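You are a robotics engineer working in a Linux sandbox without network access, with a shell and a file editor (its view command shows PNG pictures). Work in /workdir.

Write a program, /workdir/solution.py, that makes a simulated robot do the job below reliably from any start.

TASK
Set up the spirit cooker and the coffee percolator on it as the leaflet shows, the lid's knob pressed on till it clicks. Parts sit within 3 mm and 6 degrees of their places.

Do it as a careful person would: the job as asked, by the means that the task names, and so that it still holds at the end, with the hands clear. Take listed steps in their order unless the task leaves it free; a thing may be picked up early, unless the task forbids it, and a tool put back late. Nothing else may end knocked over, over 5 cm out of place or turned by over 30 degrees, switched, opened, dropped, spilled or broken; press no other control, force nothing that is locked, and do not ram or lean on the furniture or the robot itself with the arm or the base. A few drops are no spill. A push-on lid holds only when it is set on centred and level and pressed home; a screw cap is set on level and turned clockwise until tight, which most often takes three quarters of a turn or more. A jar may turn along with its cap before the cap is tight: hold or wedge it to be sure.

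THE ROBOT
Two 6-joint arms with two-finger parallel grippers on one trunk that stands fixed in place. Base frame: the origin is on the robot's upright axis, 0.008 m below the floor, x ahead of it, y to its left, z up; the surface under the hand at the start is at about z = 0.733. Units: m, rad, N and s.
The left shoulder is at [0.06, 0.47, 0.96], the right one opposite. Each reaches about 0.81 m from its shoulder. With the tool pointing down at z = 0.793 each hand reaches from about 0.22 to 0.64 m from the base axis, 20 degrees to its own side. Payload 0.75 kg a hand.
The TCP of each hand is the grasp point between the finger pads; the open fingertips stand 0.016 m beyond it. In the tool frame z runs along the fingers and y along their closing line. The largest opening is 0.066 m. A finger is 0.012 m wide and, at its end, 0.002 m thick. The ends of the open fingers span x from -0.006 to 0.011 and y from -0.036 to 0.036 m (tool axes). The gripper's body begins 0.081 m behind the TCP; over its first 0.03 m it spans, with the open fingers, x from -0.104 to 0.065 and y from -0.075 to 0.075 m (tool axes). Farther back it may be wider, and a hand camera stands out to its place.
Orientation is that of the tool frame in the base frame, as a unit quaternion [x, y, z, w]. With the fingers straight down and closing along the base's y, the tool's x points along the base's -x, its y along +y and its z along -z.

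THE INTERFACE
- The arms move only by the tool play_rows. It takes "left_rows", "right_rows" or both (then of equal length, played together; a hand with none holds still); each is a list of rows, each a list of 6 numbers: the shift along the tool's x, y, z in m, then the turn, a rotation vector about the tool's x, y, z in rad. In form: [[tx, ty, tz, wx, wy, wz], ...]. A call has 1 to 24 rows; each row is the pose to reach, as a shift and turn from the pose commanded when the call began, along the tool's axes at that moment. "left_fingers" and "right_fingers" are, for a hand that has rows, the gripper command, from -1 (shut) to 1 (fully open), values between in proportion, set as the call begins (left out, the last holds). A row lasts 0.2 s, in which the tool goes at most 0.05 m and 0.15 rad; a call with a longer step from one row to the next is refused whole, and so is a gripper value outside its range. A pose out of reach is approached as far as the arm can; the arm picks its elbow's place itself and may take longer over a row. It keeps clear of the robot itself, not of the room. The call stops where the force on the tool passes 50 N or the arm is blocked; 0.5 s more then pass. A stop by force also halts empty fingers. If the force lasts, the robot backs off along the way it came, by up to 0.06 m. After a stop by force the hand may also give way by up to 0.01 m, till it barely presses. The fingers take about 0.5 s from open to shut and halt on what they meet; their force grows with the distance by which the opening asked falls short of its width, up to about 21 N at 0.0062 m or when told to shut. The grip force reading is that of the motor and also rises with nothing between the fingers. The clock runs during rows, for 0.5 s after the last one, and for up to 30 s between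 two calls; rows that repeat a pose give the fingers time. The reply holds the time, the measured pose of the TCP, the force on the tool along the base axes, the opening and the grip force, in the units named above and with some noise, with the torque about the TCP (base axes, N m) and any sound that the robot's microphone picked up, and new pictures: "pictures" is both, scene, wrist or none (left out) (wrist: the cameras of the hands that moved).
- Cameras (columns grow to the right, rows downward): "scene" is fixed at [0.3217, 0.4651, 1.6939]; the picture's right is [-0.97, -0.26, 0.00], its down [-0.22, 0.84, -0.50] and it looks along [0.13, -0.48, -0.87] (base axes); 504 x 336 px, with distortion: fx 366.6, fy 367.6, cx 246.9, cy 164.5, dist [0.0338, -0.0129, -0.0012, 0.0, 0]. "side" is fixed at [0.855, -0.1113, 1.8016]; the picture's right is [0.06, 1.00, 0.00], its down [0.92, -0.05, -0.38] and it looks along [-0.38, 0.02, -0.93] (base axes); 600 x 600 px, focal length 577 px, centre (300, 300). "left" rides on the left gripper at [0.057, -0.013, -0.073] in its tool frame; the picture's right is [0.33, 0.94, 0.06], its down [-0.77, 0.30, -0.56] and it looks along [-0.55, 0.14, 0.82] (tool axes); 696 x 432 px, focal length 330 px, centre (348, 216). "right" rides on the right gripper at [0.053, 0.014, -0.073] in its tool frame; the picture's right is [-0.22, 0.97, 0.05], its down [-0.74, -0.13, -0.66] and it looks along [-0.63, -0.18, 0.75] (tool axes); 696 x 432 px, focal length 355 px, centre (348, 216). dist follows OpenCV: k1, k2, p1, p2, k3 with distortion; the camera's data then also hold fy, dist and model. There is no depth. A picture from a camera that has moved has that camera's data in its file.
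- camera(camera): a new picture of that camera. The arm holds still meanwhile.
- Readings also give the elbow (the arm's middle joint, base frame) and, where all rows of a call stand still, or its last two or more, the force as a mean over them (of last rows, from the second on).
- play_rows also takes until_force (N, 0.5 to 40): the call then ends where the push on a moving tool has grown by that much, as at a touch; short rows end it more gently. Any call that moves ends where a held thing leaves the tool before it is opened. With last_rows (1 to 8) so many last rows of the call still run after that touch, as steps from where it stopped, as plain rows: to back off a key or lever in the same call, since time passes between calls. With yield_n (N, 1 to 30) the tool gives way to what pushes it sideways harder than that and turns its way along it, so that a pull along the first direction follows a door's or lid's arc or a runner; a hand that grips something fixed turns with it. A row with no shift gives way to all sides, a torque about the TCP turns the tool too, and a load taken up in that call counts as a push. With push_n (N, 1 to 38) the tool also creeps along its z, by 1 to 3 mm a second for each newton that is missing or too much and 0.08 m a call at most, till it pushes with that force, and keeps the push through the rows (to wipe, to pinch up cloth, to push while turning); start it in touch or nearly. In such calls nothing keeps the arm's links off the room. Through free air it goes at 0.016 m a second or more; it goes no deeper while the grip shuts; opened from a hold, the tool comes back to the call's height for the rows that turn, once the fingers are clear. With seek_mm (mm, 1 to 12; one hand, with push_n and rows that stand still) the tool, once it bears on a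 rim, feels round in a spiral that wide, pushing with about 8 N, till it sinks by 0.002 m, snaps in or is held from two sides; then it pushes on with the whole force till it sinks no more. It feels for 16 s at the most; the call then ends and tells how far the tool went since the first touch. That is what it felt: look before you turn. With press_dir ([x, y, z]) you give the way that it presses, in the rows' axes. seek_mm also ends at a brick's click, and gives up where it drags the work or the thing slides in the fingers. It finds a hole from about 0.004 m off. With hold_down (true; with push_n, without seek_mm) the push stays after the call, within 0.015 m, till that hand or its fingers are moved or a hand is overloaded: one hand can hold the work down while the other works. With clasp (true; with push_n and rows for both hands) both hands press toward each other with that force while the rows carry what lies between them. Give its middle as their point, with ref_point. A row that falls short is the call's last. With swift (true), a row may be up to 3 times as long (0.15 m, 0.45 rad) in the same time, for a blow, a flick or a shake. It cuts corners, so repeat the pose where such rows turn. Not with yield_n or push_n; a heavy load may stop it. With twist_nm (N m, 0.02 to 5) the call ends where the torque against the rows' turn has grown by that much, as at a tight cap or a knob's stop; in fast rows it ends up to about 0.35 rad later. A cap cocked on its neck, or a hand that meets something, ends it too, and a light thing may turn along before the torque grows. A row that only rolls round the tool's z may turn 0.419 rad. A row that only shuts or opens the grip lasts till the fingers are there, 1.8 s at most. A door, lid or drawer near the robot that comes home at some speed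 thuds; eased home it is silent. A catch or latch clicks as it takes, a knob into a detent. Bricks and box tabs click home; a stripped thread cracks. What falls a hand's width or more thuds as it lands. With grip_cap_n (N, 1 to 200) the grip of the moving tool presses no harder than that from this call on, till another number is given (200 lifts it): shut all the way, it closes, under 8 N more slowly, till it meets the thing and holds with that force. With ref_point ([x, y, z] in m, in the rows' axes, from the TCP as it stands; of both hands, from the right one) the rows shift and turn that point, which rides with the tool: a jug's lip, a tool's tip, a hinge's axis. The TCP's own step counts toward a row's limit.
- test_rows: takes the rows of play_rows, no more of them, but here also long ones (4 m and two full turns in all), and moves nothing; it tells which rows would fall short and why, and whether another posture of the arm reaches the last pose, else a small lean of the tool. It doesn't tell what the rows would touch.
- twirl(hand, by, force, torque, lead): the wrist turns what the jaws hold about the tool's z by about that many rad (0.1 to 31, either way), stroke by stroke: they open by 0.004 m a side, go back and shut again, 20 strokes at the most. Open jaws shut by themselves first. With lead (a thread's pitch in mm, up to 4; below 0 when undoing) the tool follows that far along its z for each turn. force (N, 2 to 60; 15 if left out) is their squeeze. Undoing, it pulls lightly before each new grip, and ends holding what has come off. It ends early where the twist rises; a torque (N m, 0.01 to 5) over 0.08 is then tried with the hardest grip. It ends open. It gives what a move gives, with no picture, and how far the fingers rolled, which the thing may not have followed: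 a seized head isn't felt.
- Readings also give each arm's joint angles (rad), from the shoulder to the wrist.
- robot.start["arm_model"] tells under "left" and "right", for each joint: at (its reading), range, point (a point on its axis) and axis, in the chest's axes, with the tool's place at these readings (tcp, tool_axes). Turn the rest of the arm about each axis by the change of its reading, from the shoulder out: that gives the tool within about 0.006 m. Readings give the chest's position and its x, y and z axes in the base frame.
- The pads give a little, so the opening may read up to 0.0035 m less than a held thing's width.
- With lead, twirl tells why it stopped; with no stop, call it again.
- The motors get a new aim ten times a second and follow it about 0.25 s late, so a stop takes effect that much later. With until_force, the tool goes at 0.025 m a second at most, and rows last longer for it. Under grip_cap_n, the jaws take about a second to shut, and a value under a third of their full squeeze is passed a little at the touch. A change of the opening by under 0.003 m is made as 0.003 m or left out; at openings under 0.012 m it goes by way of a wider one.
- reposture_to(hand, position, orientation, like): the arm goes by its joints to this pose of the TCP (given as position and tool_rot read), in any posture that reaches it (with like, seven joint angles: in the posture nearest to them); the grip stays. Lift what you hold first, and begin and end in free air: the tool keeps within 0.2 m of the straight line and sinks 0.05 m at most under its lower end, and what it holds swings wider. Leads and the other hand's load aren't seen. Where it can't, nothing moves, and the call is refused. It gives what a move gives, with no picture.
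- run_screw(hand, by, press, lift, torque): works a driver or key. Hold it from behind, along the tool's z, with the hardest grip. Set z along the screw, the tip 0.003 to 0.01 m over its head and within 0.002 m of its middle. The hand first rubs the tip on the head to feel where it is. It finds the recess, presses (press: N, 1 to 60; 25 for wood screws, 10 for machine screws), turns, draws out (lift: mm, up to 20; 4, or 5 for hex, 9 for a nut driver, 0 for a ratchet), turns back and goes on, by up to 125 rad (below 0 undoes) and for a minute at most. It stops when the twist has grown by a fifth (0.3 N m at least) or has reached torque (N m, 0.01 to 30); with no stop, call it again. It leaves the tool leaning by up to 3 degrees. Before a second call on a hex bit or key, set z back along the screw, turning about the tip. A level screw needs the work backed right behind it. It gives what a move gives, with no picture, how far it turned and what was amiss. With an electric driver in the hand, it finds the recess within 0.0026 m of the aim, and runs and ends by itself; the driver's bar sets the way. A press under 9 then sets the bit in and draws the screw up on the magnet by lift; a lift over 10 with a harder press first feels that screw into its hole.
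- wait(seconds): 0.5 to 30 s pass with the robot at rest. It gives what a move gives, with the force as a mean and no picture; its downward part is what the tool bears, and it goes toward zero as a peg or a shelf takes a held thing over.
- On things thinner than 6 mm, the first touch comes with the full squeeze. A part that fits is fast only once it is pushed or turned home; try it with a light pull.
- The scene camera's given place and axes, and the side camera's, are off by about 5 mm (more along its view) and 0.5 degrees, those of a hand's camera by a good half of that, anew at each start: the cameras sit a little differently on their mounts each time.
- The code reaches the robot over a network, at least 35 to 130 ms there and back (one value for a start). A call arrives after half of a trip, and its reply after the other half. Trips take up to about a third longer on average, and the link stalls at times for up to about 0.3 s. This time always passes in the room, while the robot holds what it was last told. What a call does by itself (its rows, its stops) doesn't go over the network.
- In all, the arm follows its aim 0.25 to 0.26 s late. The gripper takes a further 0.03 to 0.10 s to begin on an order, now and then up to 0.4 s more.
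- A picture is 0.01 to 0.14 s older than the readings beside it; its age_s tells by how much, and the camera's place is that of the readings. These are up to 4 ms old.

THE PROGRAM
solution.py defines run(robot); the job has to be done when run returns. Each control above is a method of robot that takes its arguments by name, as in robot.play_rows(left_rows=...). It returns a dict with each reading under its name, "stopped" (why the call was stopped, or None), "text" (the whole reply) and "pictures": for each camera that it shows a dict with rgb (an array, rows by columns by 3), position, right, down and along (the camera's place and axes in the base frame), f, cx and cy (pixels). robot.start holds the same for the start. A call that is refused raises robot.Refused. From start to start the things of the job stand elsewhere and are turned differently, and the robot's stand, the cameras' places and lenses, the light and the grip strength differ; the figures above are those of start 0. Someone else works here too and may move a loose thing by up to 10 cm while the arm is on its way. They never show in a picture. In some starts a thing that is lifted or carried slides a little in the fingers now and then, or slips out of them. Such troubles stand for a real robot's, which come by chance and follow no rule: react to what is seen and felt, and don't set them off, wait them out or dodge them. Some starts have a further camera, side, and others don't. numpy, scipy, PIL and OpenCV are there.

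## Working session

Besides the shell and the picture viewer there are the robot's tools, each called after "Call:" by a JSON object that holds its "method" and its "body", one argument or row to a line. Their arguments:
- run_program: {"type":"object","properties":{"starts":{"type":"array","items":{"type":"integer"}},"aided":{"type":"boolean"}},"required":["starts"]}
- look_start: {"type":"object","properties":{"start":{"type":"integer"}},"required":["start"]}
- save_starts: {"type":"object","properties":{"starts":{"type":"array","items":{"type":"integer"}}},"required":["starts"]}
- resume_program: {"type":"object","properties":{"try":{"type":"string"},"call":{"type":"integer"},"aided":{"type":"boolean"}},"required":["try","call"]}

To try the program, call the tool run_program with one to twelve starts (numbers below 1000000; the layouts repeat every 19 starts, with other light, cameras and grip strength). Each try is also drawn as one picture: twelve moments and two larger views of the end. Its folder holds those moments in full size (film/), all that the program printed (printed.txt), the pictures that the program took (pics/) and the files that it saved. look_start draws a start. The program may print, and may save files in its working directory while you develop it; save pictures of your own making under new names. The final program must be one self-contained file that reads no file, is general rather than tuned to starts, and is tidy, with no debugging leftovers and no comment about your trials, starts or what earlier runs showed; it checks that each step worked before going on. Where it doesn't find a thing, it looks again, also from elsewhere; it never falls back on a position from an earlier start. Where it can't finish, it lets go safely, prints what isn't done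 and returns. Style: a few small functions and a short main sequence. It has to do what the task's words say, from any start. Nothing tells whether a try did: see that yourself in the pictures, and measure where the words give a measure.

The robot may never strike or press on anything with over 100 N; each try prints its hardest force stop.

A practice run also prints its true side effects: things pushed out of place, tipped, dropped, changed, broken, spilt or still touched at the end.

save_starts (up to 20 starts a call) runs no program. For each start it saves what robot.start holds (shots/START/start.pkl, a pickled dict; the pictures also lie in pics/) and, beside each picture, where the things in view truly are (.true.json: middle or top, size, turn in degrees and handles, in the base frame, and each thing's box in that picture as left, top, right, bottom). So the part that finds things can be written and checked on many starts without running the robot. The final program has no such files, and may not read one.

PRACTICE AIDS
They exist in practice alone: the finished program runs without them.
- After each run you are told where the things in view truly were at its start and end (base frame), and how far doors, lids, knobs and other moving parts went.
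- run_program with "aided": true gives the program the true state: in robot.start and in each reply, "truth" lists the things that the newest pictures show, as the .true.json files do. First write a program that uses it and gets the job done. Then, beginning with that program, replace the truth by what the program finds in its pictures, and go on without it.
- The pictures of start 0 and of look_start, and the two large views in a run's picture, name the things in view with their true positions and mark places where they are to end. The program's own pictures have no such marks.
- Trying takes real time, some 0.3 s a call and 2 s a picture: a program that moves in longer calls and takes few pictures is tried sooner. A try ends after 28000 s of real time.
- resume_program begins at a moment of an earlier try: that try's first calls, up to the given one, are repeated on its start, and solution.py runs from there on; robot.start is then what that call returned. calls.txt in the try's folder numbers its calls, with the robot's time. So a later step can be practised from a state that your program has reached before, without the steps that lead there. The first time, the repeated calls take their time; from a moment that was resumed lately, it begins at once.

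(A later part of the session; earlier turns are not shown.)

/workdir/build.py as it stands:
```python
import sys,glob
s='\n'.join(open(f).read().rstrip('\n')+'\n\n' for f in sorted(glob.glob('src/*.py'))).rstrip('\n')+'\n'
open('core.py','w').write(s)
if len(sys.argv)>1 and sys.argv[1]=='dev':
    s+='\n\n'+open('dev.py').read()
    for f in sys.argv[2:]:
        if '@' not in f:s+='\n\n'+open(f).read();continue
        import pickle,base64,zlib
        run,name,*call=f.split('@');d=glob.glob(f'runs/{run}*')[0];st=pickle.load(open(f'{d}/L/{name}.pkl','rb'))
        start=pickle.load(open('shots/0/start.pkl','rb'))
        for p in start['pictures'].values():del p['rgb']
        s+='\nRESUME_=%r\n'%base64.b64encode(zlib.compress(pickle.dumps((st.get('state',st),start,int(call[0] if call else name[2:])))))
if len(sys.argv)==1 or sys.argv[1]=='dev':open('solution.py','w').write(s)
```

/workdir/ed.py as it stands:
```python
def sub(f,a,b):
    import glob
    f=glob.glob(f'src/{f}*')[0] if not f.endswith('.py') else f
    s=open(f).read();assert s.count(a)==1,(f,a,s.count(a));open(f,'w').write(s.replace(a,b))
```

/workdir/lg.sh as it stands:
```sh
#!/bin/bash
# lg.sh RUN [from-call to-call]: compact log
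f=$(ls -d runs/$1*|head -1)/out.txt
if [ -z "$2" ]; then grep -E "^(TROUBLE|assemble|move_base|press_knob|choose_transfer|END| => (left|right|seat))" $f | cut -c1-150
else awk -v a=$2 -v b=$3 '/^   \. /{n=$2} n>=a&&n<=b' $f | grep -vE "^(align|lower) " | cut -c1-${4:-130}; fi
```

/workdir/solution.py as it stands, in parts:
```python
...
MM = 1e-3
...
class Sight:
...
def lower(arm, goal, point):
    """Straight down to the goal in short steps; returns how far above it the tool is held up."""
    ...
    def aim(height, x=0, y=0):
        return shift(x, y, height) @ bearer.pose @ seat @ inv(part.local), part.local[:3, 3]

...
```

```bash
cd /workdir && cat tt.py; python tt.py 028_start69 base,pot 58 65; python tt.py 028_start72 base,pot 68 80; ./lg.sh 028_start72 505 550 150 | grep -vE "^      (knob|lid|basket|stem|burner|rest)"
```

```text
# tt.py RUN names from to : truth of things at looks
import pickle,sys,glob
d=glob.glob(f'runs/{sys.argv[1]}*')[0];names=sys.argv[2].split(',');last=None
for n in range(int(sys.argv[3]),int(sys.argv[4])+1):
    T=pickle.load(open(f'{d}/L/{n:03d}.pkl','rb'))['truth']
    s=' '.join('%s%s y%d t%d'%(t['name'].split()[-1],[round(1e3*x) for x in t['centre']],t['yaw'],t['tilt']) for t in T if t['name'].split()[-1] in names).replace(', ',',')
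    if s!=last:print(n,s)
    last=s
58 base[367,-13,756] y-26 t0 pot[371,-17,907] y-26 t1
59 base[367,-13,756] y-26 t0 pot[372,-16,883] y-27 t0
61 base[367,-13,756] y-26 t0 pot[371,-19,855] y-27 t0
68 base[349,-37,754] y-153 t0 pot[566,-273,777] y-55 t0
70 base[349,-37,754] y-153 t0 pot[352,-41,906] y-35 t0
71 base[349,-37,754] y-153 t0 pot[353,-39,880] y-34 t0
73 base[349,-37,754] y-153 t0 pot[352,-36,852] y-34 t0
79 base[349,-37,754] y-153 t0 pot[356,-39,908] y-33 t1
80 base[349,-37,754] y-153 t0 pot[354,-40,879] y-33 t0
   . 505 597.6 r 1 [302.9, -51.4, 920.3] [-3.8, -5.3, -4.8] w 2.4 S2.5
   . 506 598.4 r 1 [302.7, -50.6, 920.2] [-0.7, -1.3, -3.0] w 2.4 S1.8
 => align [-0.4, -0.4, -0.7] rot [-2.0, 2.0, -2.0]
   . 507 599.2 r 1 [303.7, -49.1, 917.5] [-0.1, -0.3, -1.3] w 2.4 S1.0
   . 508 600.1 r 1 [303.6, -49.4, 914.3] [0.5, 0.4, -1.9] w 2.4 S1.2
   . 509 600.9 r 1 [303.6, -50.0, 909.4] [-0.9, -3.3, -3.4] w 2.4 S1.8
   . 510 601.7 r 1 [303.7, -49.7, 906.6] [0.6, 1.3, -0.9] w 2.4 S0.7
 => lower [0.6, 0.1, -0.2] rot [-2.0, 6.0, 1.0]
centre right call 510
   . 511 602.5 r 1 [303.2, -50.5, 903.9] [1.1, 0.3, -1.0] w 2.4 S0.8
   . 512 603.4 r 1 [302.1, -50.8, 901.5] [3.4, 5.2, -0.6] w 2.4 S0.3
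   . 513 604.2 r 1 [302.2, -50.8, 901.3] [1.9, 3.4, -3.4] w 2.3 S1.5
   . 514 605.0 r 1 [302.1, -51.2, 901.3] [0.2, 0.8, -5.2] w 2.3 S2.3
   . 515 605.8 r 1 [302.0, -51.3, 902.0] [-1.1, -1.1, -7.1] w 2.4 S3.5
   . 516 606.7 r 1 [302.4, -51.5, 901.9] [1.3, 3.5, -5.3] w 2.4 S2.7
   . 517 607.5 r 1 [302.6, -51.3, 901.9] [3.8, 4.6, -6.2] w 2.4 S3.0
   . 518 608.3 r 1 [302.6, -51.3, 901.9] [0.0, 0.3, -8.6] w 2.4 S4.2
   . 519 609.1 r 1 [303.0, -50.6, 905.3] [2.3, 3.6, -6.6] w 2.4 S3.2
   . 520 609.9 r 1 [303.4, -50.1, 905.2] [-0.4, 0.6, -5.6] w 2.4 S2.9
   . 521 610.8 r 1 [303.8, -49.6, 905.2] [0.5, -0.2, -4.6] w 2.4 S2.6
   . 522 611.6 r 1 [303.8, -49.5, 905.2] [3.0, 4.7, -4.1] w 2.4 S2.0
   . 523 612.5 r 1 [303.6, -50.0, 904.6] [3.5, 4.6, -3.8] w 2.4 S1.8
   . 524 613.3 r 1 [303.2, -50.0, 904.6] [-0.1, -1.3, -4.6] w 2.4 S2.3
   . 525 614.1 r 1 [302.7, -49.4, 904.4] [-0.2, 0.2, -4.3] w 2.4 S2.2
let_go right base call 525
   . 526 615.8 r 4 [302.7, -49.4, 904.4] [1.6, 3.2, -0.4] w 24.4 S0.1
climb right call 526
   . 527 616.6 r 1 [303.3, -49.8, 912.2] [1.6, 1.4, -2.6] w 24.4 S0.9
   . 528 617.4 r 1 [302.9, -50.2, 921.9] [0.9, -0.1, -3.7] w 24.4 S1.6
   . 529 618.8 r 4 [303.1, -49.4, 956.1] [-0.2, 0.4, -3.1] w 24.4 S1.3
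  look 73 right call 530 0.2s scale 0.9994 table 0.7285 missing []
      base0 ok 0.66/246 step[-0.1, -0.4, 0.0] 0.3deg d[6.0, -1.0, -0.0] tilt 0/0
      shield5 ok 0.67/351 step[0.3, -0.2, 0.2] 0.2deg d[7.0, -2.0, 1.0] tilt 0/0
      pot6 ok 0.78/1575 step[-3.0, 0.5, -2.1] 0.6deg d[6.0, -2.0, 1.0] tilt 0/0
  look 74 left call 531 0.4s scale 0.9994 table 0.7285 missing []
      shield5 ok 0.85/865 step[-0.1, 0.5, -0.4] 0.0deg d[6.0, -1.0, 1.0] tilt 0/0
      pot6 ok 0.77/1141 MOVED step[0.6, 3.4, -1.5] 3.1deg d[8.0, 1.0, -0.0] tilt 1/0
inspect pot call 531
   . 532 623.8 r 14 [341.8, -439.7, 1025.3] [5.3, -0.1, 1.0] w 65.9 S-0.1
   . 533 625.0 r 3 [339.3, -444.6, 1024.6] [-1.9, -0.1, -0.7] w 65.9 S-0.1
view left call 533
   . 534 626.2 l 3 [436.5, 70.6, 971.3] [0.8, -0.7, -2.6] w 66.0 S1.3
   . 535 630.5 l 18 [279.6, -26.5, 988.3] [4.5, -11.1, 1.7] w 66.0 S-0.4
   . 536 631.8 l 3 [277.4, -27.1, 974.3] [4.5, -11.2, 1.5] w 66.0 S-0.5
  look 75 left call 537 0.4s scale 0.9998 table 0.7284 missing []
      base0 ok 0.73/391 step[-0.7, -1.1, 0.3] 0.8deg d[6.0, -1.0, -0.0] tilt 0/0
      shield5 ok 0.92/937 step[0.5, 0.0, -0.5] 0.2deg d[6.0, -1.0, 1.0] tilt 0/0
      pot6 ok 0.74/1335 MOVED step[-1.3, -3.4, 0.3] 3.3deg d[6.0, -1.0, 0.0] tilt 0/0
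   . 538 636.4 l 16 [346.3, 446.9, 1017.6] [5.2, -1.2, 1.7] w 66.0 S-0.0
   . 539 637.6 l 3 [344.8, 447.5, 1017.9] [4.1, -0.6, 1.3] w 66.0 S0.0
view right call 539
   . 540 641.8 r 18 [405.4, -109.8, 965.5] [-5.9, -6.0, -1.3] w 65.9 S0.4
  look 76 right call 541 0.6s scale 0.9999 table 0.7283 missing []
      base0 ok 0.64/314 step[0.6, 0.4, 0.0] 0.1deg d[6.0, -1.0, -0.0] tilt 0/0
      shield5 ok 0.62/1000 step[-0.0, 0.2, -0.4] 0.7deg d[6.0, -1.0, 1.0] tilt 0/0
      pot6 ok 0.76/1352 step[0.3, -0.2, 0.2] 0.6deg d[6.0, -1.0, -0.0] tilt 0/0
TROUBLE in assemble the pot does not sit right
climb left call 541
   . 542 643.4 l 1 [344.8, 447.5, 1017.9] [3.4, -0.3, 0.9] w 66.0 S0.1
climb right call 542
   . 543 644.2 r 1 [405.6, -108.3, 968.2] [-2.0, -2.8, -3.3] w 65.9 S1.4
   . 544 645.1 r 1 [405.5, -108.5, 972.3] [-3.0, -2.0, -2.9] w 65.9 S1.3
   . 545 645.9 r 1 [405.2, -108.8, 975.3] [-1.8, -0.6, -2.6] w 65.9 S1.1
   . 546 646.7 r 1 [405.5, -108.6, 978.9] [-0.2, -0.1, -5.1] w 65.9 S2.3
   . 547 647.5 r 1 [405.5, -109.5, 981.7] [-0.5, -0.9, -3.0] w 65.9 S1.2
   . 548 648.4 r 1 [406.1, -109.3, 985.5] [0.7, 0.1, -2.8] w 65.9 S1.2
   . 549 649.2 r 1 [406.4, -109.7, 989.7] [0.4, 1.3, -3.1] w 65.9 S1.4
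   . 550 650.0 r 1 [406.1, -110.4, 994.3] [0.9, 0.6, -3.6] w 65.9 S1.6
survey  call 550
assemble pot call 550
choose_transfer pot call 550
 => right lean 0.00 0.2s
pick right pot call 550
```

```bash
cd /workdir && python - <<'E'
from ed import sub
sub('90',"if lower(arm, *aim(.7 * MM, *probe)) < 2.8 * MM:","if lower(arm, *aim(.7 * MM, *probe)) < (6 if loose else 2.8) * MM:")
E
python build.py && wc solution.py && grep -nE "print|open\(|pickle|truth|debug" solution.py; python -c "import solution"
```

```text
 1631 10629 81001 solution.py
1045:def footprint(part):
1085:    discs = [disc for other in scene.parts if other is not part for disc in footprint(other)]
1123:            and (gaps_to(lane(scene, scene.station), footprint(part)) < BASE.radius + LANE_MARGIN).any()]
1148:            gaps = gaps_to(lane(scene, spots), footprint(part)) - BASE.radius
1613:            print(f'Not done: the {part.kind.name} is not in its place.')
1615:        print('Not done: the knob is not pressed on.')
1627:            print(trouble)
```

Call:
{"method": "run_program", "body": {
  "starts": [77,79,80,81,82,83,84,85,86,87,88,89]
}}

```text
start 77: the program ran to its end; ended at 815 s after 662 calls; force stops 0; side effects: none; picture: runs/029_start77/film.png
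truly, at the start (base frame, m): spirit cooker base middle [0.543, -0.134, 0.754], turned -56.0 degrees; brass spirit burner middle [0.316, -0.51, 0.75], turned -86.0 degrees; pot rest middle [0.285, 0.13, 0.762], turned 20.0 degrees; pot rest middle [0.31, 0.065, 0.762], turned 7.0 degrees; pot rest middle [0.296, 0.016, 0.762], turned -10.0 degrees; orange wind shield middle [0.525, -0.479, 0.762], turned -171.0 degrees; blue percolator pot middle [0.544, 0.165, 0.778], turned 58.0 degrees; percolator stem middle [0.35, -0.339, 0.773], turned 4.0 degrees; percolator basket middle [0.342, -0.086, 0.748], turned -49.0 degrees; percolator lid middle [0.445, -0.644, 0.747], turned -139.0 degrees; amber lid knob middle [0.477, -0.329, 0.74], turned -64.0 degrees
truly, at the end (base frame, m): spirit cooker base middle [0.39, -0.056, 0.754], turned -56.0 degrees; brass spirit burner middle [0.39, -0.057, 0.764], turned -43.0 degrees; pot rest middle [0.35, -0.038, 0.793], turned 154.0 degrees; pot rest middle [0.427, -0.032, 0.793], turned 34.0 degrees; pot rest middle [0.394, -0.101, 0.793], turned -85.0 degrees; orange wind shield middle [0.39, -0.057, 0.792], turned -46.0 degrees; blue percolator pot middle [0.393, -0.051, 0.855], turned 65.0 degrees; percolator stem middle [0.39, -0.058, 0.854], turned 24.0 degrees; percolator basket middle [0.39, -0.058, 0.878], turned 26.0 degrees; percolator lid middle [0.39, -0.057, 0.914], turned -59.0 degrees; amber lid knob middle [0.39, -0.057, 0.938], turned -16.0 degrees

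start 79: the program ran to its end; ended at 743 s after 657 calls; force stops 0; side effects: none; picture: runs/029_start79/film.png
truly, at the start (base frame, m): spirit cooker base middle [0.548, -0.121, 0.753], turned -4.0 degrees; brass spirit burner middle [0.397, -0.463, 0.749], turned 136.0 degrees; pot rest middle [0.287, 0.185, 0.76], turned -8.0 degrees; pot rest middle [0.287, 0.146, 0.76], turned -2.0 degrees; pot rest middle [0.288, 0.078, 0.76], turned 3.0 degrees; orange wind shield middle [0.564, -0.46, 0.76], turned -56.0 degrees; blue percolator pot middle [0.578, 0.114, 0.775], turned 35.0 degrees; percolator stem middle [0.326, -0.25, 0.771], turned 61.0 degrees; percolator basket middle [0.361, -0.071, 0.747], turned 37.0 degrees; percolator lid middle [0.476, -0.305, 0.746], turned -22.0 degrees; amber lid knob middle [0.276, 0.033, 0.739], turned 38.0 degrees
truly, at the end (base frame, m): spirit cooker base middle [0.368, -0.049, 0.753], turned -30.0 degrees; brass spirit burner middle [0.368, -0.049, 0.762], turned -161.0 degrees; pot rest middle [0.325, -0.049, 0.79], turned 180.0 degrees; pot rest middle [0.389, -0.013, 0.79], turned 59.0 degrees; pot rest middle [0.388, -0.087, 0.79], turned -60.0 degrees; orange wind shield middle [0.368, -0.049, 0.788], turned -83.0 degrees; blue percolator pot middle [0.372, -0.053, 0.849], turned -30.0 degrees; percolator stem middle [0.368, -0.05, 0.848], turned 91.0 degrees; percolator basket middle [0.368, -0.049, 0.871], turned 145.0 degrees; percolator lid middle [0.367, -0.051, 0.906], turned 10.0 degrees; amber lid knob middle [0.367, -0.051, 0.928], turned 46.0 degrees

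start 80: the program ran to its end; ended at 816 s after 712 calls; force stops 0; side effects: none; picture: runs/029_start80/film.png
truly, at the start (base frame, m): spirit cooker base middle [0.475, -0.078, 0.754], turned 54.0 degrees; brass spirit burner middle [0.311, -0.188, 0.75], turned 88.0 degrees; pot rest middle [0.356, 0.257, 0.762], turned 0.0 degrees; pot rest middle [0.353, 0.206, 0.762], turned -14.0 degrees; pot rest middle [0.346, 0.169, 0.762], turned -5.0 degrees; orange wind shield middle [0.543, -0.291, 0.762], turned 89.0 degrees; blue percolator pot middle [0.533, 0.106, 0.778], turned 9.0 degrees; percolator stem middle [0.337, -0.297, 0.773], turned -119.0 degrees; percolator basket middle [0.365, -0.39, 0.748], turned -73.0 degrees; percolator lid middle [0.417, -0.552, 0.747], turned -58.0 degrees; amber lid knob middle [0.322, -0.036, 0.74], turned 54.0 degrees
truly, at the end (base frame, m): spirit cooker base middle [0.35, -0.009, 0.754], turned 60.0 degrees; brass spirit burner middle [0.35, -0.008, 0.764], turned 58.0 degrees; pot rest middle [0.389, 0.014, 0.793], turned 30.0 degrees; pot rest middle [0.351, -0.053, 0.793], turned -90.0 degrees; pot rest middle [0.312, 0.014, 0.793], turned 150.0 degrees; orange wind shield middle [0.35, -0.009, 0.791], turned -172.0 degrees; blue percolator pot middle [0.353, -0.002, 0.854], turned 61.0 degrees; percolator stem middle [0.35, -0.008, 0.854], turned -88.0 degrees; percolator basket middle [0.351, -0.008, 0.878], turned 58.0 degrees; percolator lid middle [0.35, -0.008, 0.914], turned 14.0 degrees; amber lid knob middle [0.35, -0.008, 0.937], turned 39.0 degrees

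start 81: the program ran to its end; ended at 786 s after 649 calls; force stops 0; side effects: none; picture: runs/029_start81/film.png
truly, at the start (base frame, m): spirit cooker base middle [0.508, -0.029, 0.755], turned 110.0 degrees; brass spirit burner middle [0.273, 0.093, 0.751], turned 62.0 degrees; pot rest middle [0.296, 0.238, 0.762], turned -8.0 degrees; pot rest middle [0.286, 0.204, 0.762], turned 0.0 degrees; pot rest middle [0.293, 0.182, 0.762], turned 0.0 degrees; orange wind shield middle [0.472, 0.197, 0.762], turned 28.0 degrees; blue percolator pot middle [0.514, -0.221, 0.777], turned -172.0 degrees; percolator stem middle [0.365, -0.115, 0.773], turned 91.0 degrees; percolator basket middle [0.355, -0.45, 0.749], turned -91.0 degrees; percolator lid middle [0.479, -0.418, 0.748], turned 8.0 degrees; amber lid knob middle [0.351, -0.197, 0.741], turned -15.0 degrees
truly, at the end (base frame, m): spirit cooker base middle [0.41, 0.035, 0.755], turned 105.0 degrees; brass spirit burner middle [0.41, 0.035, 0.764], turned 115.0 degrees; pot rest middle [0.422, 0.076, 0.792], turned 75.0 degrees; pot rest middle [0.37, 0.024, 0.792], turned -165.0 degrees; pot rest middle [0.44, 0.005, 0.792], turned -45.0 degrees; orange wind shield middle [0.41, 0.035, 0.79], turned -36.0 degrees; blue percolator pot middle [0.406, 0.03, 0.85], turned -134.0 degrees; percolator stem middle [0.411, 0.035, 0.85], turned 49.0 degrees; percolator basket middle [0.41, 0.035, 0.873], turned 170.0 degrees; percolator lid middle [0.411, 0.034, 0.907], turned -80.0 degrees; amber lid knob middle [0.411, 0.034, 0.929], turned -158.0 degrees
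the pot is not where it was

start 82: the program ran to its end; ended at 942 s after 793 calls; force stops 0; side effects: none; picture: runs/029_start82/film.png
truly, at the start (base frame, m): spirit cooker base middle [0.494, 0.011, 0.742], turned 158.0 degrees; brass spirit burner middle [0.324, 0.116, 0.738], turned 142.0 degrees; pot rest middle [0.321, 0.29, 0.749], turned 13.0 degrees; pot rest middle [0.33, 0.219, 0.749], turned 17.0 degrees; pot rest middle [0.344, 0.174, 0.749], turned 4.0 degrees; orange wind shield middle [0.497, 0.299, 0.749], turned -160.0 degrees; blue percolator pot middle [0.588, -0.161, 0.764], turned 4.0 degrees; percolator stem middle [0.45, -0.226, 0.76], turned -63.0 degrees; percolator basket middle [0.55, -0.363, 0.736], turned 112.0 degrees; percolator lid middle [0.385, -0.439, 0.735], turned 75.0 degrees; amber lid knob middle [0.366, -0.042, 0.729], turned -65.0 degrees
truly, at the end (base frame, m): spirit cooker base middle [0.349, -0.012, 0.742], turned -180.0 degrees; brass spirit burner middle [0.349, -0.011, 0.751], turned 154.0 degrees; pot rest middle [0.385, 0.01, 0.779], turned 30.0 degrees; pot rest middle [0.313, 0.009, 0.779], turned 151.0 degrees; pot rest middle [0.35, -0.054, 0.779], turned -90.0 degrees; orange wind shield middle [0.349, -0.011, 0.777], turned -150.0 degrees; blue percolator pot middle [0.353, -0.006, 0.836], turned 61.0 degrees; percolator stem middle [0.35, -0.012, 0.836], turned -36.0 degrees; percolator basket middle [0.35, -0.012, 0.859], turned -174.0 degrees; percolator lid middle [0.35, -0.012, 0.893], turned 129.0 degrees; amber lid knob middle [0.35, -0.012, 0.915], turned -70.0 degrees
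the pot does not sit right

start 83: the program ran to its end; ended at 878 s after 715 calls; force stops 0; side effects: none; picture: runs/029_start83/film.png
truly, at the start (base frame, m): spirit cooker base middle [0.51, 0.015, 0.746], turned 103.0 degrees; brass spirit burner middle [0.294, 0.07, 0.742], turned 7.0 degrees; pot rest middle [0.285, 0.269, 0.753], turned 6.0 degrees; pot rest middle [0.288, 0.241, 0.753], turned -4.0 degrees; pot rest middle [0.294, 0.175, 0.753], turned 6.0 degrees; orange wind shield middle [0.524, 0.2, 0.753], turned 85.0 degrees; blue percolator pot middle [0.566, -0.225, 0.769], turned 50.0 degrees; percolator stem middle [0.393, -0.211, 0.765], turned 39.0 degrees; percolator basket middle [0.363, -0.321, 0.74], turned 166.0 degrees; percolator lid middle [0.383, -0.477, 0.738], turned 141.0 degrees; amber lid knob middle [0.234, 0.215, 0.732], turned -124.0 degrees
truly, at the end (base frame, m): spirit cooker base middle [0.334, 0.003, 0.746], turned 45.0 degrees; brass spirit burner middle [0.334, 0.003, 0.755], turned -34.0 degrees; pot rest middle [0.322, -0.04, 0.785], turned -105.0 degrees; pot rest middle [0.302, 0.035, 0.785], turned 136.0 degrees; pot rest middle [0.376, 0.015, 0.785], turned 14.0 degrees; orange wind shield middle [0.334, 0.003, 0.783], turned -50.0 degrees; blue percolator pot middle [0.338, 0.008, 0.846], turned 46.0 degrees; percolator stem middle [0.333, 0.004, 0.846], turned 56.0 degrees; percolator basket middle [0.333, 0.005, 0.87], turned -83.0 degrees; percolator lid middle [0.333, 0.004, 0.906], turned -123.0 degrees; amber lid knob middle [0.333, 0.004, 0.929], turned -75.0 degrees
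the left arm was stopped: stopped in row 3 (left hand): the held thing left the tool; the commanded pose is now the measured one

start 84: the program ran to its end; ended at 762 s after 656 calls; force stops 0; side effects: none; picture: runs/029_start84/film.png
truly, at the start (base frame, m): spirit cooker base middle [0.541, -0.061, 0.759], turned 81.0 degrees; brass spirit burner middle [0.362, -0.065, 0.755], turned 41.0 degrees; pot rest middle [0.386, 0.214, 0.766], turned -5.0 degrees; pot rest middle [0.394, 0.171, 0.766], turned 14.0 degrees; pot rest middle [0.395, 0.122, 0.766], turned 8.0 degrees; orange wind shield middle [0.608, -0.309, 0.766], turned -46.0 degrees; blue percolator pot middle [0.392, -0.331, 0.781], turned -70.0 degrees; percolator stem middle [0.589, 0.143, 0.777], turned 32.0 degrees; percolator basket middle [0.401, -0.523, 0.753], turned -136.0 degrees; percolator lid middle [0.628, -0.493, 0.752], turned 52.0 degrees; amber lid knob middle [0.387, -0.164, 0.745], turned 69.0 degrees; leaflet middle [0.851, -0.176, 0.876], turned -87.0 degrees
truly, at the end (base frame, m): spirit cooker base middle [0.389, -0.026, 0.759], turned 88.0 degrees; brass spirit burner middle [0.389, -0.026, 0.768], turned 49.0 degrees; pot rest middle [0.412, 0.009, 0.796], turned 58.0 degrees; pot rest middle [0.347, -0.025, 0.796], turned 177.0 degrees; pot rest middle [0.408, -0.064, 0.796], turned -62.0 degrees; orange wind shield middle [0.389, -0.027, 0.794], turned -47.0 degrees; blue percolator pot middle [0.394, -0.03, 0.854], turned -33.0 degrees; percolator stem middle [0.389, -0.027, 0.854], turned 7.0 degrees; percolator basket middle [0.389, -0.027, 0.876], turned -94.0 degrees; percolator lid middle [0.389, -0.027, 0.911], turned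 105.0 degrees; amber lid knob middle [0.389, -0.027, 0.933], turned -62.0 degrees

start 85: the program ran to its end; ended at 825 s after 681 calls; force stops 0; side effects: none; picture: runs/029_start85/film.png
truly, at the start (base frame, m): spirit cooker base middle [0.532, -0.119, 0.745], turned -94.0 degrees; brass spirit burner middle [0.388, -0.05, 0.741], turned 29.0 degrees; pot rest middle [0.424, 0.163, 0.753], turned 5.0 degrees; pot rest middle [0.413, 0.124, 0.753], turned 0.0 degrees; pot rest middle [0.423, 0.067, 0.753], turned -7.0 degrees; orange wind shield middle [0.597, 0.129, 0.753], turned 64.0 degrees; blue percolator pot middle [0.577, -0.374, 0.769], turned 108.0 degrees; percolator stem middle [0.405, -0.315, 0.765], turned -18.0 degrees; percolator basket middle [0.382, -0.461, 0.739], turned -58.0 degrees; percolator lid middle [0.534, -0.642, 0.737], turned 152.0 degrees; amber lid knob middle [0.369, -0.218, 0.731], turned -106.0 degrees
truly, at the end (base frame, m): spirit cooker base middle [0.402, -0.062, 0.745], turned -149.0 degrees; brass spirit burner middle [0.403, -0.062, 0.755], turned 76.0 degrees; pot rest middle [0.425, -0.023, 0.785], turned 61.0 degrees; pot rest middle [0.357, -0.063, 0.785], turned -179.0 degrees; pot rest middle [0.426, -0.102, 0.785], turned -59.0 degrees; orange wind shield middle [0.402, -0.062, 0.783], turned 81.0 degrees; blue percolator pot middle [0.402, -0.057, 0.847], turned 93.0 degrees; percolator stem middle [0.403, -0.063, 0.847], turned 0.0 degrees; percolator basket middle [0.403, -0.063, 0.872], turned -18.0 degrees; percolator lid middle [0.402, -0.063, 0.908], turned -144.0 degrees; amber lid knob middle [0.402, -0.063, 0.932], turned -54.0 degrees
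the wind shield is not where it was

start 86: the program ran to its end; ended at 813 s after 689 calls; force stops 0; side effects: none; picture: runs/029_start86/film.png
truly, at the start (base frame, m): spirit cooker base middle [0.565, -0.012, 0.745], turned -120.0 degrees; brass spirit burner middle [0.562, -0.41, 0.741], turned 70.0 degrees; pot rest middle [0.36, 0.326, 0.753], turned -12.0 degrees; pot rest middle [0.368, 0.243, 0.753], turned 4.0 degrees; pot rest middle [0.352, 0.199, 0.753], turned -13.0 degrees; orange wind shield middle [0.521, -0.27, 0.753], turned -123.0 degrees; blue percolator pot middle [0.645, 0.318, 0.769], turned 31.0 degrees; percolator stem middle [0.359, -0.225, 0.764], turned 81.0 degrees; percolator basket middle [0.372, -0.028, 0.739], turned 157.0 degrees; percolator lid middle [0.401, -0.411, 0.738], turned 162.0 degrees; amber lid knob middle [0.347, -0.107, 0.731], turned -65.0 degrees
truly, at the end (base frame, m): spirit cooker base middle [0.374, 0.027, 0.745], turned -88.0 degrees; brass spirit burner middle [0.373, 0.027, 0.755], turned 48.0 degrees; pot rest middle [0.418, 0.029, 0.784], turned 2.0 degrees; pot rest middle [0.35, 0.065, 0.784], turned 122.0 degrees; pot rest middle [0.352, -0.012, 0.784], turned -118.0 degrees; orange wind shield middle [0.373, 0.027, 0.782], turned -50.0 degrees; blue percolator pot middle [0.378, 0.031, 0.845], turned 33.0 degrees; percolator stem middle [0.373, 0.027, 0.845], turned -41.0 degrees; percolator basket middle [0.373, 0.028, 0.869], turned 161.0 degrees; percolator lid middle [0.373, 0.027, 0.904], turned 57.0 degrees; amber lid knob middle [0.373, 0.027, 0.928], turned -99.0 degrees
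the pot does not sit right

start 87: the program ran to its end; ended at 769 s after 615 calls; force stops 0; side effects: none; picture: runs/029_start87/film.png
truly, at the start (base frame, m): spirit cooker base middle [0.411, -0.102, 0.76], turned -84.0 degrees; brass spirit burner middle [0.376, 0.077, 0.756], turned -42.0 degrees; pot rest middle [0.322, 0.286, 0.767], turned 19.0 degrees; pot rest middle [0.332, 0.239, 0.767], turned -12.0 degrees; pot rest middle [0.345, 0.162, 0.767], turned 13.0 degrees; orange wind shield middle [0.544, 0.16, 0.767], turned -176.0 degrees; blue percolator pot middle [0.582, -0.229, 0.783], turned 82.0 degrees; percolator stem middle [0.39, -0.419, 0.779], turned -175.0 degrees; percolator basket middle [0.503, -0.369, 0.754], turned -96.0 degrees; percolator lid middle [0.622, -0.379, 0.752], turned -10.0 degrees; amber lid knob middle [0.411, 0.222, 0.746], turned -17.0 degrees
truly, at the end (base frame, m): spirit cooker base middle [0.374, -0.075, 0.76], turned -29.0 degrees; brass spirit burner middle [0.374, -0.076, 0.769], turned 52.0 degrees; pot rest middle [0.329, -0.076, 0.799], turned -179.0 degrees; pot rest middle [0.395, -0.036, 0.799], turned 61.0 degrees; pot rest middle [0.396, -0.113, 0.799], turned -59.0 degrees; orange wind shield middle [0.374, -0.075, 0.797], turned 101.0 degrees; blue percolator pot middle [0.369, -0.077, 0.86], turned -149.0 degrees; percolator stem middle [0.375, -0.074, 0.859], turned -144.0 degrees; percolator basket middle [0.374, -0.075, 0.884], turned 17.0 degrees; percolator lid middle [0.375, -0.074, 0.92], turned -9.0 degrees; amber lid knob middle [0.375, -0.074, 0.943], turned 99.0 degrees
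the lid is not where it was

start 88: the program ran to its end; ended at 890 s after 781 calls; force stops 0; side effects: none; picture: runs/029_start88/film.png
truly, at the start (base frame, m): spirit cooker base middle [0.562, 0.019, 0.756], turned 1.0 degrees; brass spirit burner middle [0.425, 0.037, 0.752], turned 62.0 degrees; pot rest middle [0.405, 0.363, 0.763], turned 6.0 degrees; pot rest middle [0.387, 0.325, 0.763], turned -15.0 degrees; pot rest middle [0.386, 0.243, 0.763], turned 1.0 degrees; orange wind shield middle [0.667, 0.246, 0.763], turned -147.0 degrees; blue percolator pot middle [0.521, -0.18, 0.779], turned 4.0 degrees; percolator stem middle [0.386, -0.163, 0.775], turned -164.0 degrees; percolator basket middle [0.314, -0.345, 0.75], turned 17.0 degrees; percolator lid middle [0.448, -0.33, 0.748], turned -84.0 degrees; amber lid knob middle [0.425, -0.055, 0.742], turned 16.0 degrees
truly, at the end (base frame, m): spirit cooker base middle [0.372, -0.016, 0.756], turned -31.0 degrees; brass spirit burner middle [0.372, -0.016, 0.765], turned 87.0 degrees; pot rest middle [0.327, -0.015, 0.795], turned 179.0 degrees; pot rest middle [0.395, 0.022, 0.795], turned 59.0 degrees; pot rest middle [0.392, -0.055, 0.795], turned -61.0 degrees; orange wind shield middle [0.371, -0.015, 0.793], turned 141.0 degrees; blue percolator pot middle [0.376, -0.019, 0.855], turned -32.0 degrees; percolator stem middle [0.373, -0.016, 0.855], turned -137.0 degrees; percolator basket middle [0.373, -0.016, 0.879], turned 127.0 degrees; percolator lid middle [0.371, -0.017, 0.915], turned -51.0 degrees; amber lid knob middle [0.371, -0.017, 0.938], turned -138.0 degrees
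the burner is not where it was

start 89: the program ran to its end; ended at 790 s after 738 calls; force stops 0; side effects: none; picture: runs/029_start89/film.png
truly, at the start (base frame, m): spirit cooker base middle [0.617, -0.076, 0.748], turned -165.0 degrees; brass spirit burner middle [0.432, 0.071, 0.744], turned 126.0 degrees; pot rest middle [0.382, 0.336, 0.755], turned -10.0 degrees; pot rest middle [0.392, 0.295, 0.755], turned 0.0 degrees; pot rest middle [0.378, 0.249, 0.755], turned -6.0 degrees; orange wind shield middle [0.614, -0.288, 0.755], turned -149.0 degrees; blue percolator pot middle [0.561, 0.195, 0.77], turned 21.0 degrees; percolator stem middle [0.468, -0.111, 0.766], turned 97.0 degrees; percolator basket middle [0.399, -0.347, 0.742], turned 16.0 degrees; percolator lid middle [0.648, -0.457, 0.741], turned 88.0 degrees; amber lid knob middle [0.504, 0.049, 0.735], turned -84.0 degrees
truly, at the end (base frame, m): spirit cooker base middle [0.41, -0.032, 0.748], turned -150.0 degrees; brass spirit burner middle [0.41, -0.032, 0.757], turned 83.0 degrees; pot rest middle [0.368, -0.032, 0.785], turned -179.0 degrees; pot rest middle [0.431, 0.005, 0.785], turned 60.0 degrees; pot rest middle [0.432, -0.068, 0.785], turned -60.0 degrees; orange wind shield middle [0.41, -0.031, 0.784], turned -142.0 degrees; blue percolator pot middle [0.415, -0.034, 0.844], turned -29.0 degrees; percolator stem middle [0.41, -0.031, 0.843], turned 111.0 degrees; percolator basket middle [0.411, -0.032, 0.866], turned 4.0 degrees; percolator lid middle [0.409, -0.03, 0.901], turned 129.0 degrees; amber lid knob middle [0.409, -0.03, 0.923], turned -78.0 degrees
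```

```bash
cd /workdir && cp -r src old/src029 && cp solution.py old/solution029.py && ls runs/029_start89 runs/029_start89/film; cat runs/029_start89/printed.txt; tail -3 runs/029_start89/calls.txt | cut -c1-300; grep -il click runs/029_*/calls.txt | wc -l
```

```text
runs/029_start89:
calls.txt
film
film.png
pics
printed.txt
solution.py

runs/029_start89/film:
00_0s.png
01_49s.png
02_85s.png
03_119s.png
04_151s.png
05_208s.png
06_259s.png
07_360s.png
08_444s.png
09_607s.png
10_711s.png
11_790s.png
736 784.7 s camera
737 786.2 s play_rows
738 789.5 s play_rows
0
```

View /workdir/runs/029_start89/film.png

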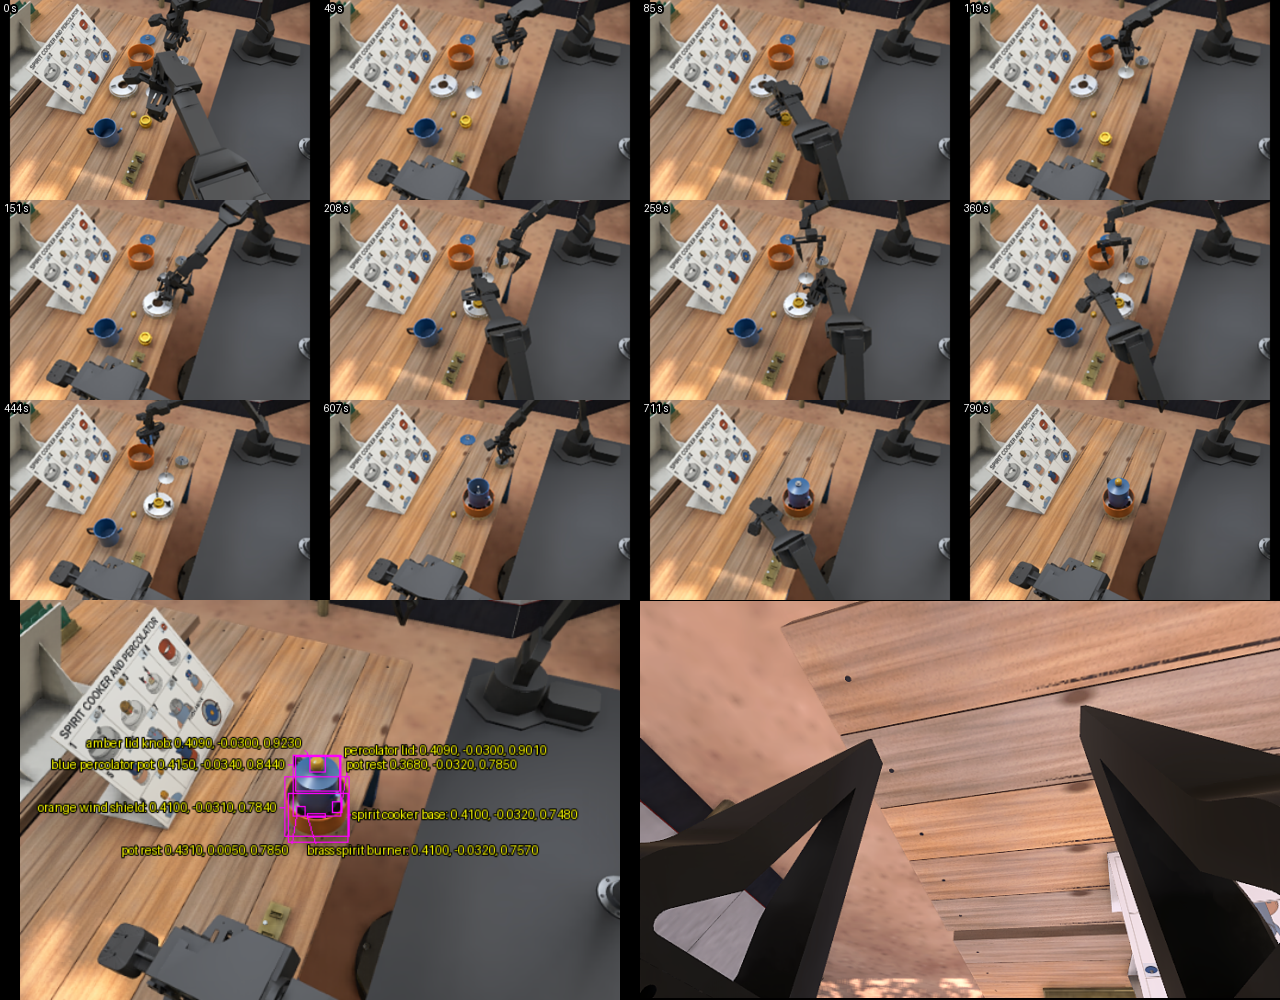

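```bash
cd /workdir && cat > chk.py <<'E'
# chk.py file : rows "start; x y z yaw; ..." in the order base burner rest*3 shield pot stem basket lid knob (mm)
import sys,numpy as np
for l in open(sys.argv[1]):
    s,*r=l.strip().split(';');P=np.array([[float(v) for v in x.split()] for x in r]);b=P[0]
    k=(P[10,2]-b[2])/183.3*1.02
    u=lambda a:np.array([np.cos(np.radians(a)),np.sin(np.radians(a))])
    w=lambda a:(a+60)%120-60
    off=[np.linalg.norm(P[i,:2]-b[:2]) for i in range(11)]
    ang=[]
    for i in 2,3,4:
        e=w(P[i,3]-b[3]-90);ang.append(e);off[i]=np.linalg.norm(P[i,:2]-b[:2]-43.5*k*u(P[i,3]-e))
    e=w(P[6,3]-b[3]);ang.append(e);off[6]=np.linalg.norm(P[6,:2]-b[:2]-5.8*k*u(P[6,3]))
    dz=P[1:,2]-b[2]-np.array([10,39,39,39,37,100,100,124,160,183.3])*k/1.02
    print(s,'scale %.3f'%k,'offs',np.round(off[1:],1).tolist(),'max %.1f'%max(off),'ang',max(map(abs,ang)),'dz %.1f'%abs(dz).max(),'knob-lid %.1f'%((P[10,2]-P[9,2])/k*1.02))
E
cat > e029.txt <<'E'
77;390 -56 754 -56;390 -57 764 0;350 -38 793 154;427 -32 793 34;394 -101 793 -85;390 -57 792 0;393 -51 855 65;390 -58 854 0;390 -58 878 0;390 -57 914 0;390 -57 938 0
79;368 -49 753 -30;368 -49 762 0;325 -49 790 180;389 -13 790 59;388 -87 790 -60;368 -49 788 0;372 -53 849 -30;368 -50 848 0;368 -49 871 0;367 -51 906 0;367 -51 928 0
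80;350 -9 754 60;350 -8 764 0;389 14 793 30;351 -53 793 -90;312 14 793 150;350 -9 791 0;353 -2 854 61;350 -8 854 0;351 -8 878 0;350 -8 914 0;350 -8 937 0
81;410 35 755 105;410 35 764 0;422 76 792 75;370 24 792 -165;440 5 792 -45;410 35 790 0;406 30 850 -134;411 35 850 0;410 35 873 0;411 34 907 0;411 34 929 0
82;349 -12 742 -180;349 -11 751 0;385 10 779 30;313 9 779 151;350 -54 779 -90;349 -11 777 0;353 -6 836 61;350 -12 836 0;350 -12 859 0;350 -12 893 0;350 -12 915 0
83;334 3 746 45;334 3 755 0;322 -40 785 -105;302 35 785 136;376 15 785 14;334 3 783 0;338 8 846 46;333 4 846 0;333 5 870 0;333 4 906 0;333 4 929 0
84;389 -26 759 88;389 -26 768 0;412 9 796 58;347 -25 796 177;408 -64 796 -62;389 -27 794 0;394 -30 854 -33;389 -27 854 0;389 -27 876 0;389 -27 911 0;389 -27 933 0
85;402 -62 745 -149;403 -62 755 0;425 -23 785 61;357 -63 785 -179;426 -102 785 -59;402 -62 783 0;402 -57 847 93;403 -63 847 0;403 -63 872 0;402 -63 908 0;402 -63 932 0
86;374 27 745 -88;373 27 755 0;418 29 784 2;350 65 784 122;352 -12 784 -118;373 27 782 0;378 31 845 33;373 27 845 0;373 28 869 0;373 27 904 0;373 27 928 0
87;374 -75 760 -29;374 -76 769 0;329 -76 799 -179;395 -36 799 61;396 -113 799 -59;374 -75 797 0;369 -77 860 -149;375 -74 859 0;374 -75 884 0;375 -74 920 0;375 -74 943 0
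88;372 -16 756 -31;372 -16 765 0;327 -15 795 179;395 22 795 59;392 -55 795 -61;371 -15 793 0;376 -19 855 -32;373 -16 855 0;373 -16 879 0;371 -17 915 0;371 -17 938 0
89;410 -32 748 -150;410 -32 757 0;368 -32 785 -179;431 5 785 60;432 -68 785 -60;410 -31 784 0;415 -34 844 -29;410 -31 843 0;411 -32 866 0;409 -30 901 0;409 -30 923 0
E
python chk.py e029.txt
```

```text
77 scale 1.024 offs [1.0, 1.5, 0.9, 1.1, 1.0, 0.6, 2.0, 2.0, 1.0, 1.0] max 2.0 ang 1.0 dz 0.9 knob-lid 23.9
79 scale 0.974 offs [0.0, 0.6, 0.7, 1.8, 0.0, 1.5, 1.0, 0.0, 2.2, 2.2] max 2.2 ang 1.0 dz 0.5 knob-lid 23.0
80 scale 1.018 offs [1.0, 1.1, 1.0, 0.9, 0.0, 1.8, 1.0, 1.4, 1.0, 1.0] max 1.8 ang 1.0 dz 0.3 knob-lid 23.0
81 scale 0.968 offs [0.0, 1.1, 0.7, 0.3, 0.0, 1.0, 1.0, 0.0, 1.4, 1.4] max 1.4 ang 1.0 dz 0.5 knob-lid 23.2
82 scale 0.963 offs [1.0, 1.1, 0.3, 1.0, 1.0, 1.7, 1.0, 1.0, 1.0, 1.0] max 1.7 ang 1.0 dz 0.4 knob-lid 23.3
83 scale 1.018 offs [0.0, 0.6, 1.0, 1.0, 0.0, 0.8, 1.4, 2.2, 1.4, 1.4] max 2.2 ang 1.0 dz 1.0 knob-lid 23.0
84 scale 0.968 offs [0.0, 1.0, 0.5, 1.1, 1.0, 1.0, 1.0, 1.0, 1.0, 1.0] max 1.1 ang 1.0 dz 0.7 knob-lid 23.2
85 scale 1.041 offs [1.0, 1.2, 0.3, 1.4, 0.0, 1.1, 1.4, 1.4, 1.0, 1.0] max 1.4 ang 2.0 dz 0.5 knob-lid 23.5
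86 scale 1.018 offs [1.0, 0.5, 0.7, 1.2, 1.0, 1.2, 1.0, 1.4, 1.0, 1.0] max 1.4 ang 1.0 dz 0.7 knob-lid 24.0
87 scale 1.018 offs [1.0, 0.7, 0.5, 0.8, 0.0, 1.0, 1.4, 0.0, 1.4, 1.4] max 1.4 ang 0.0 dz 1.0 knob-lid 23.0
88 scale 1.013 offs [0.0, 1.0, 0.4, 1.4, 1.4, 1.0, 1.0, 1.0, 1.4, 1.4] max 1.4 ang 1.0 dz 0.9 knob-lid 23.2
89 scale 0.974 offs [0.0, 0.4, 0.4, 1.1, 1.0, 0.7, 1.0, 1.0, 2.2, 2.2] max 2.2 ang 1.0 dz 0.7 knob-lid 23.0
```

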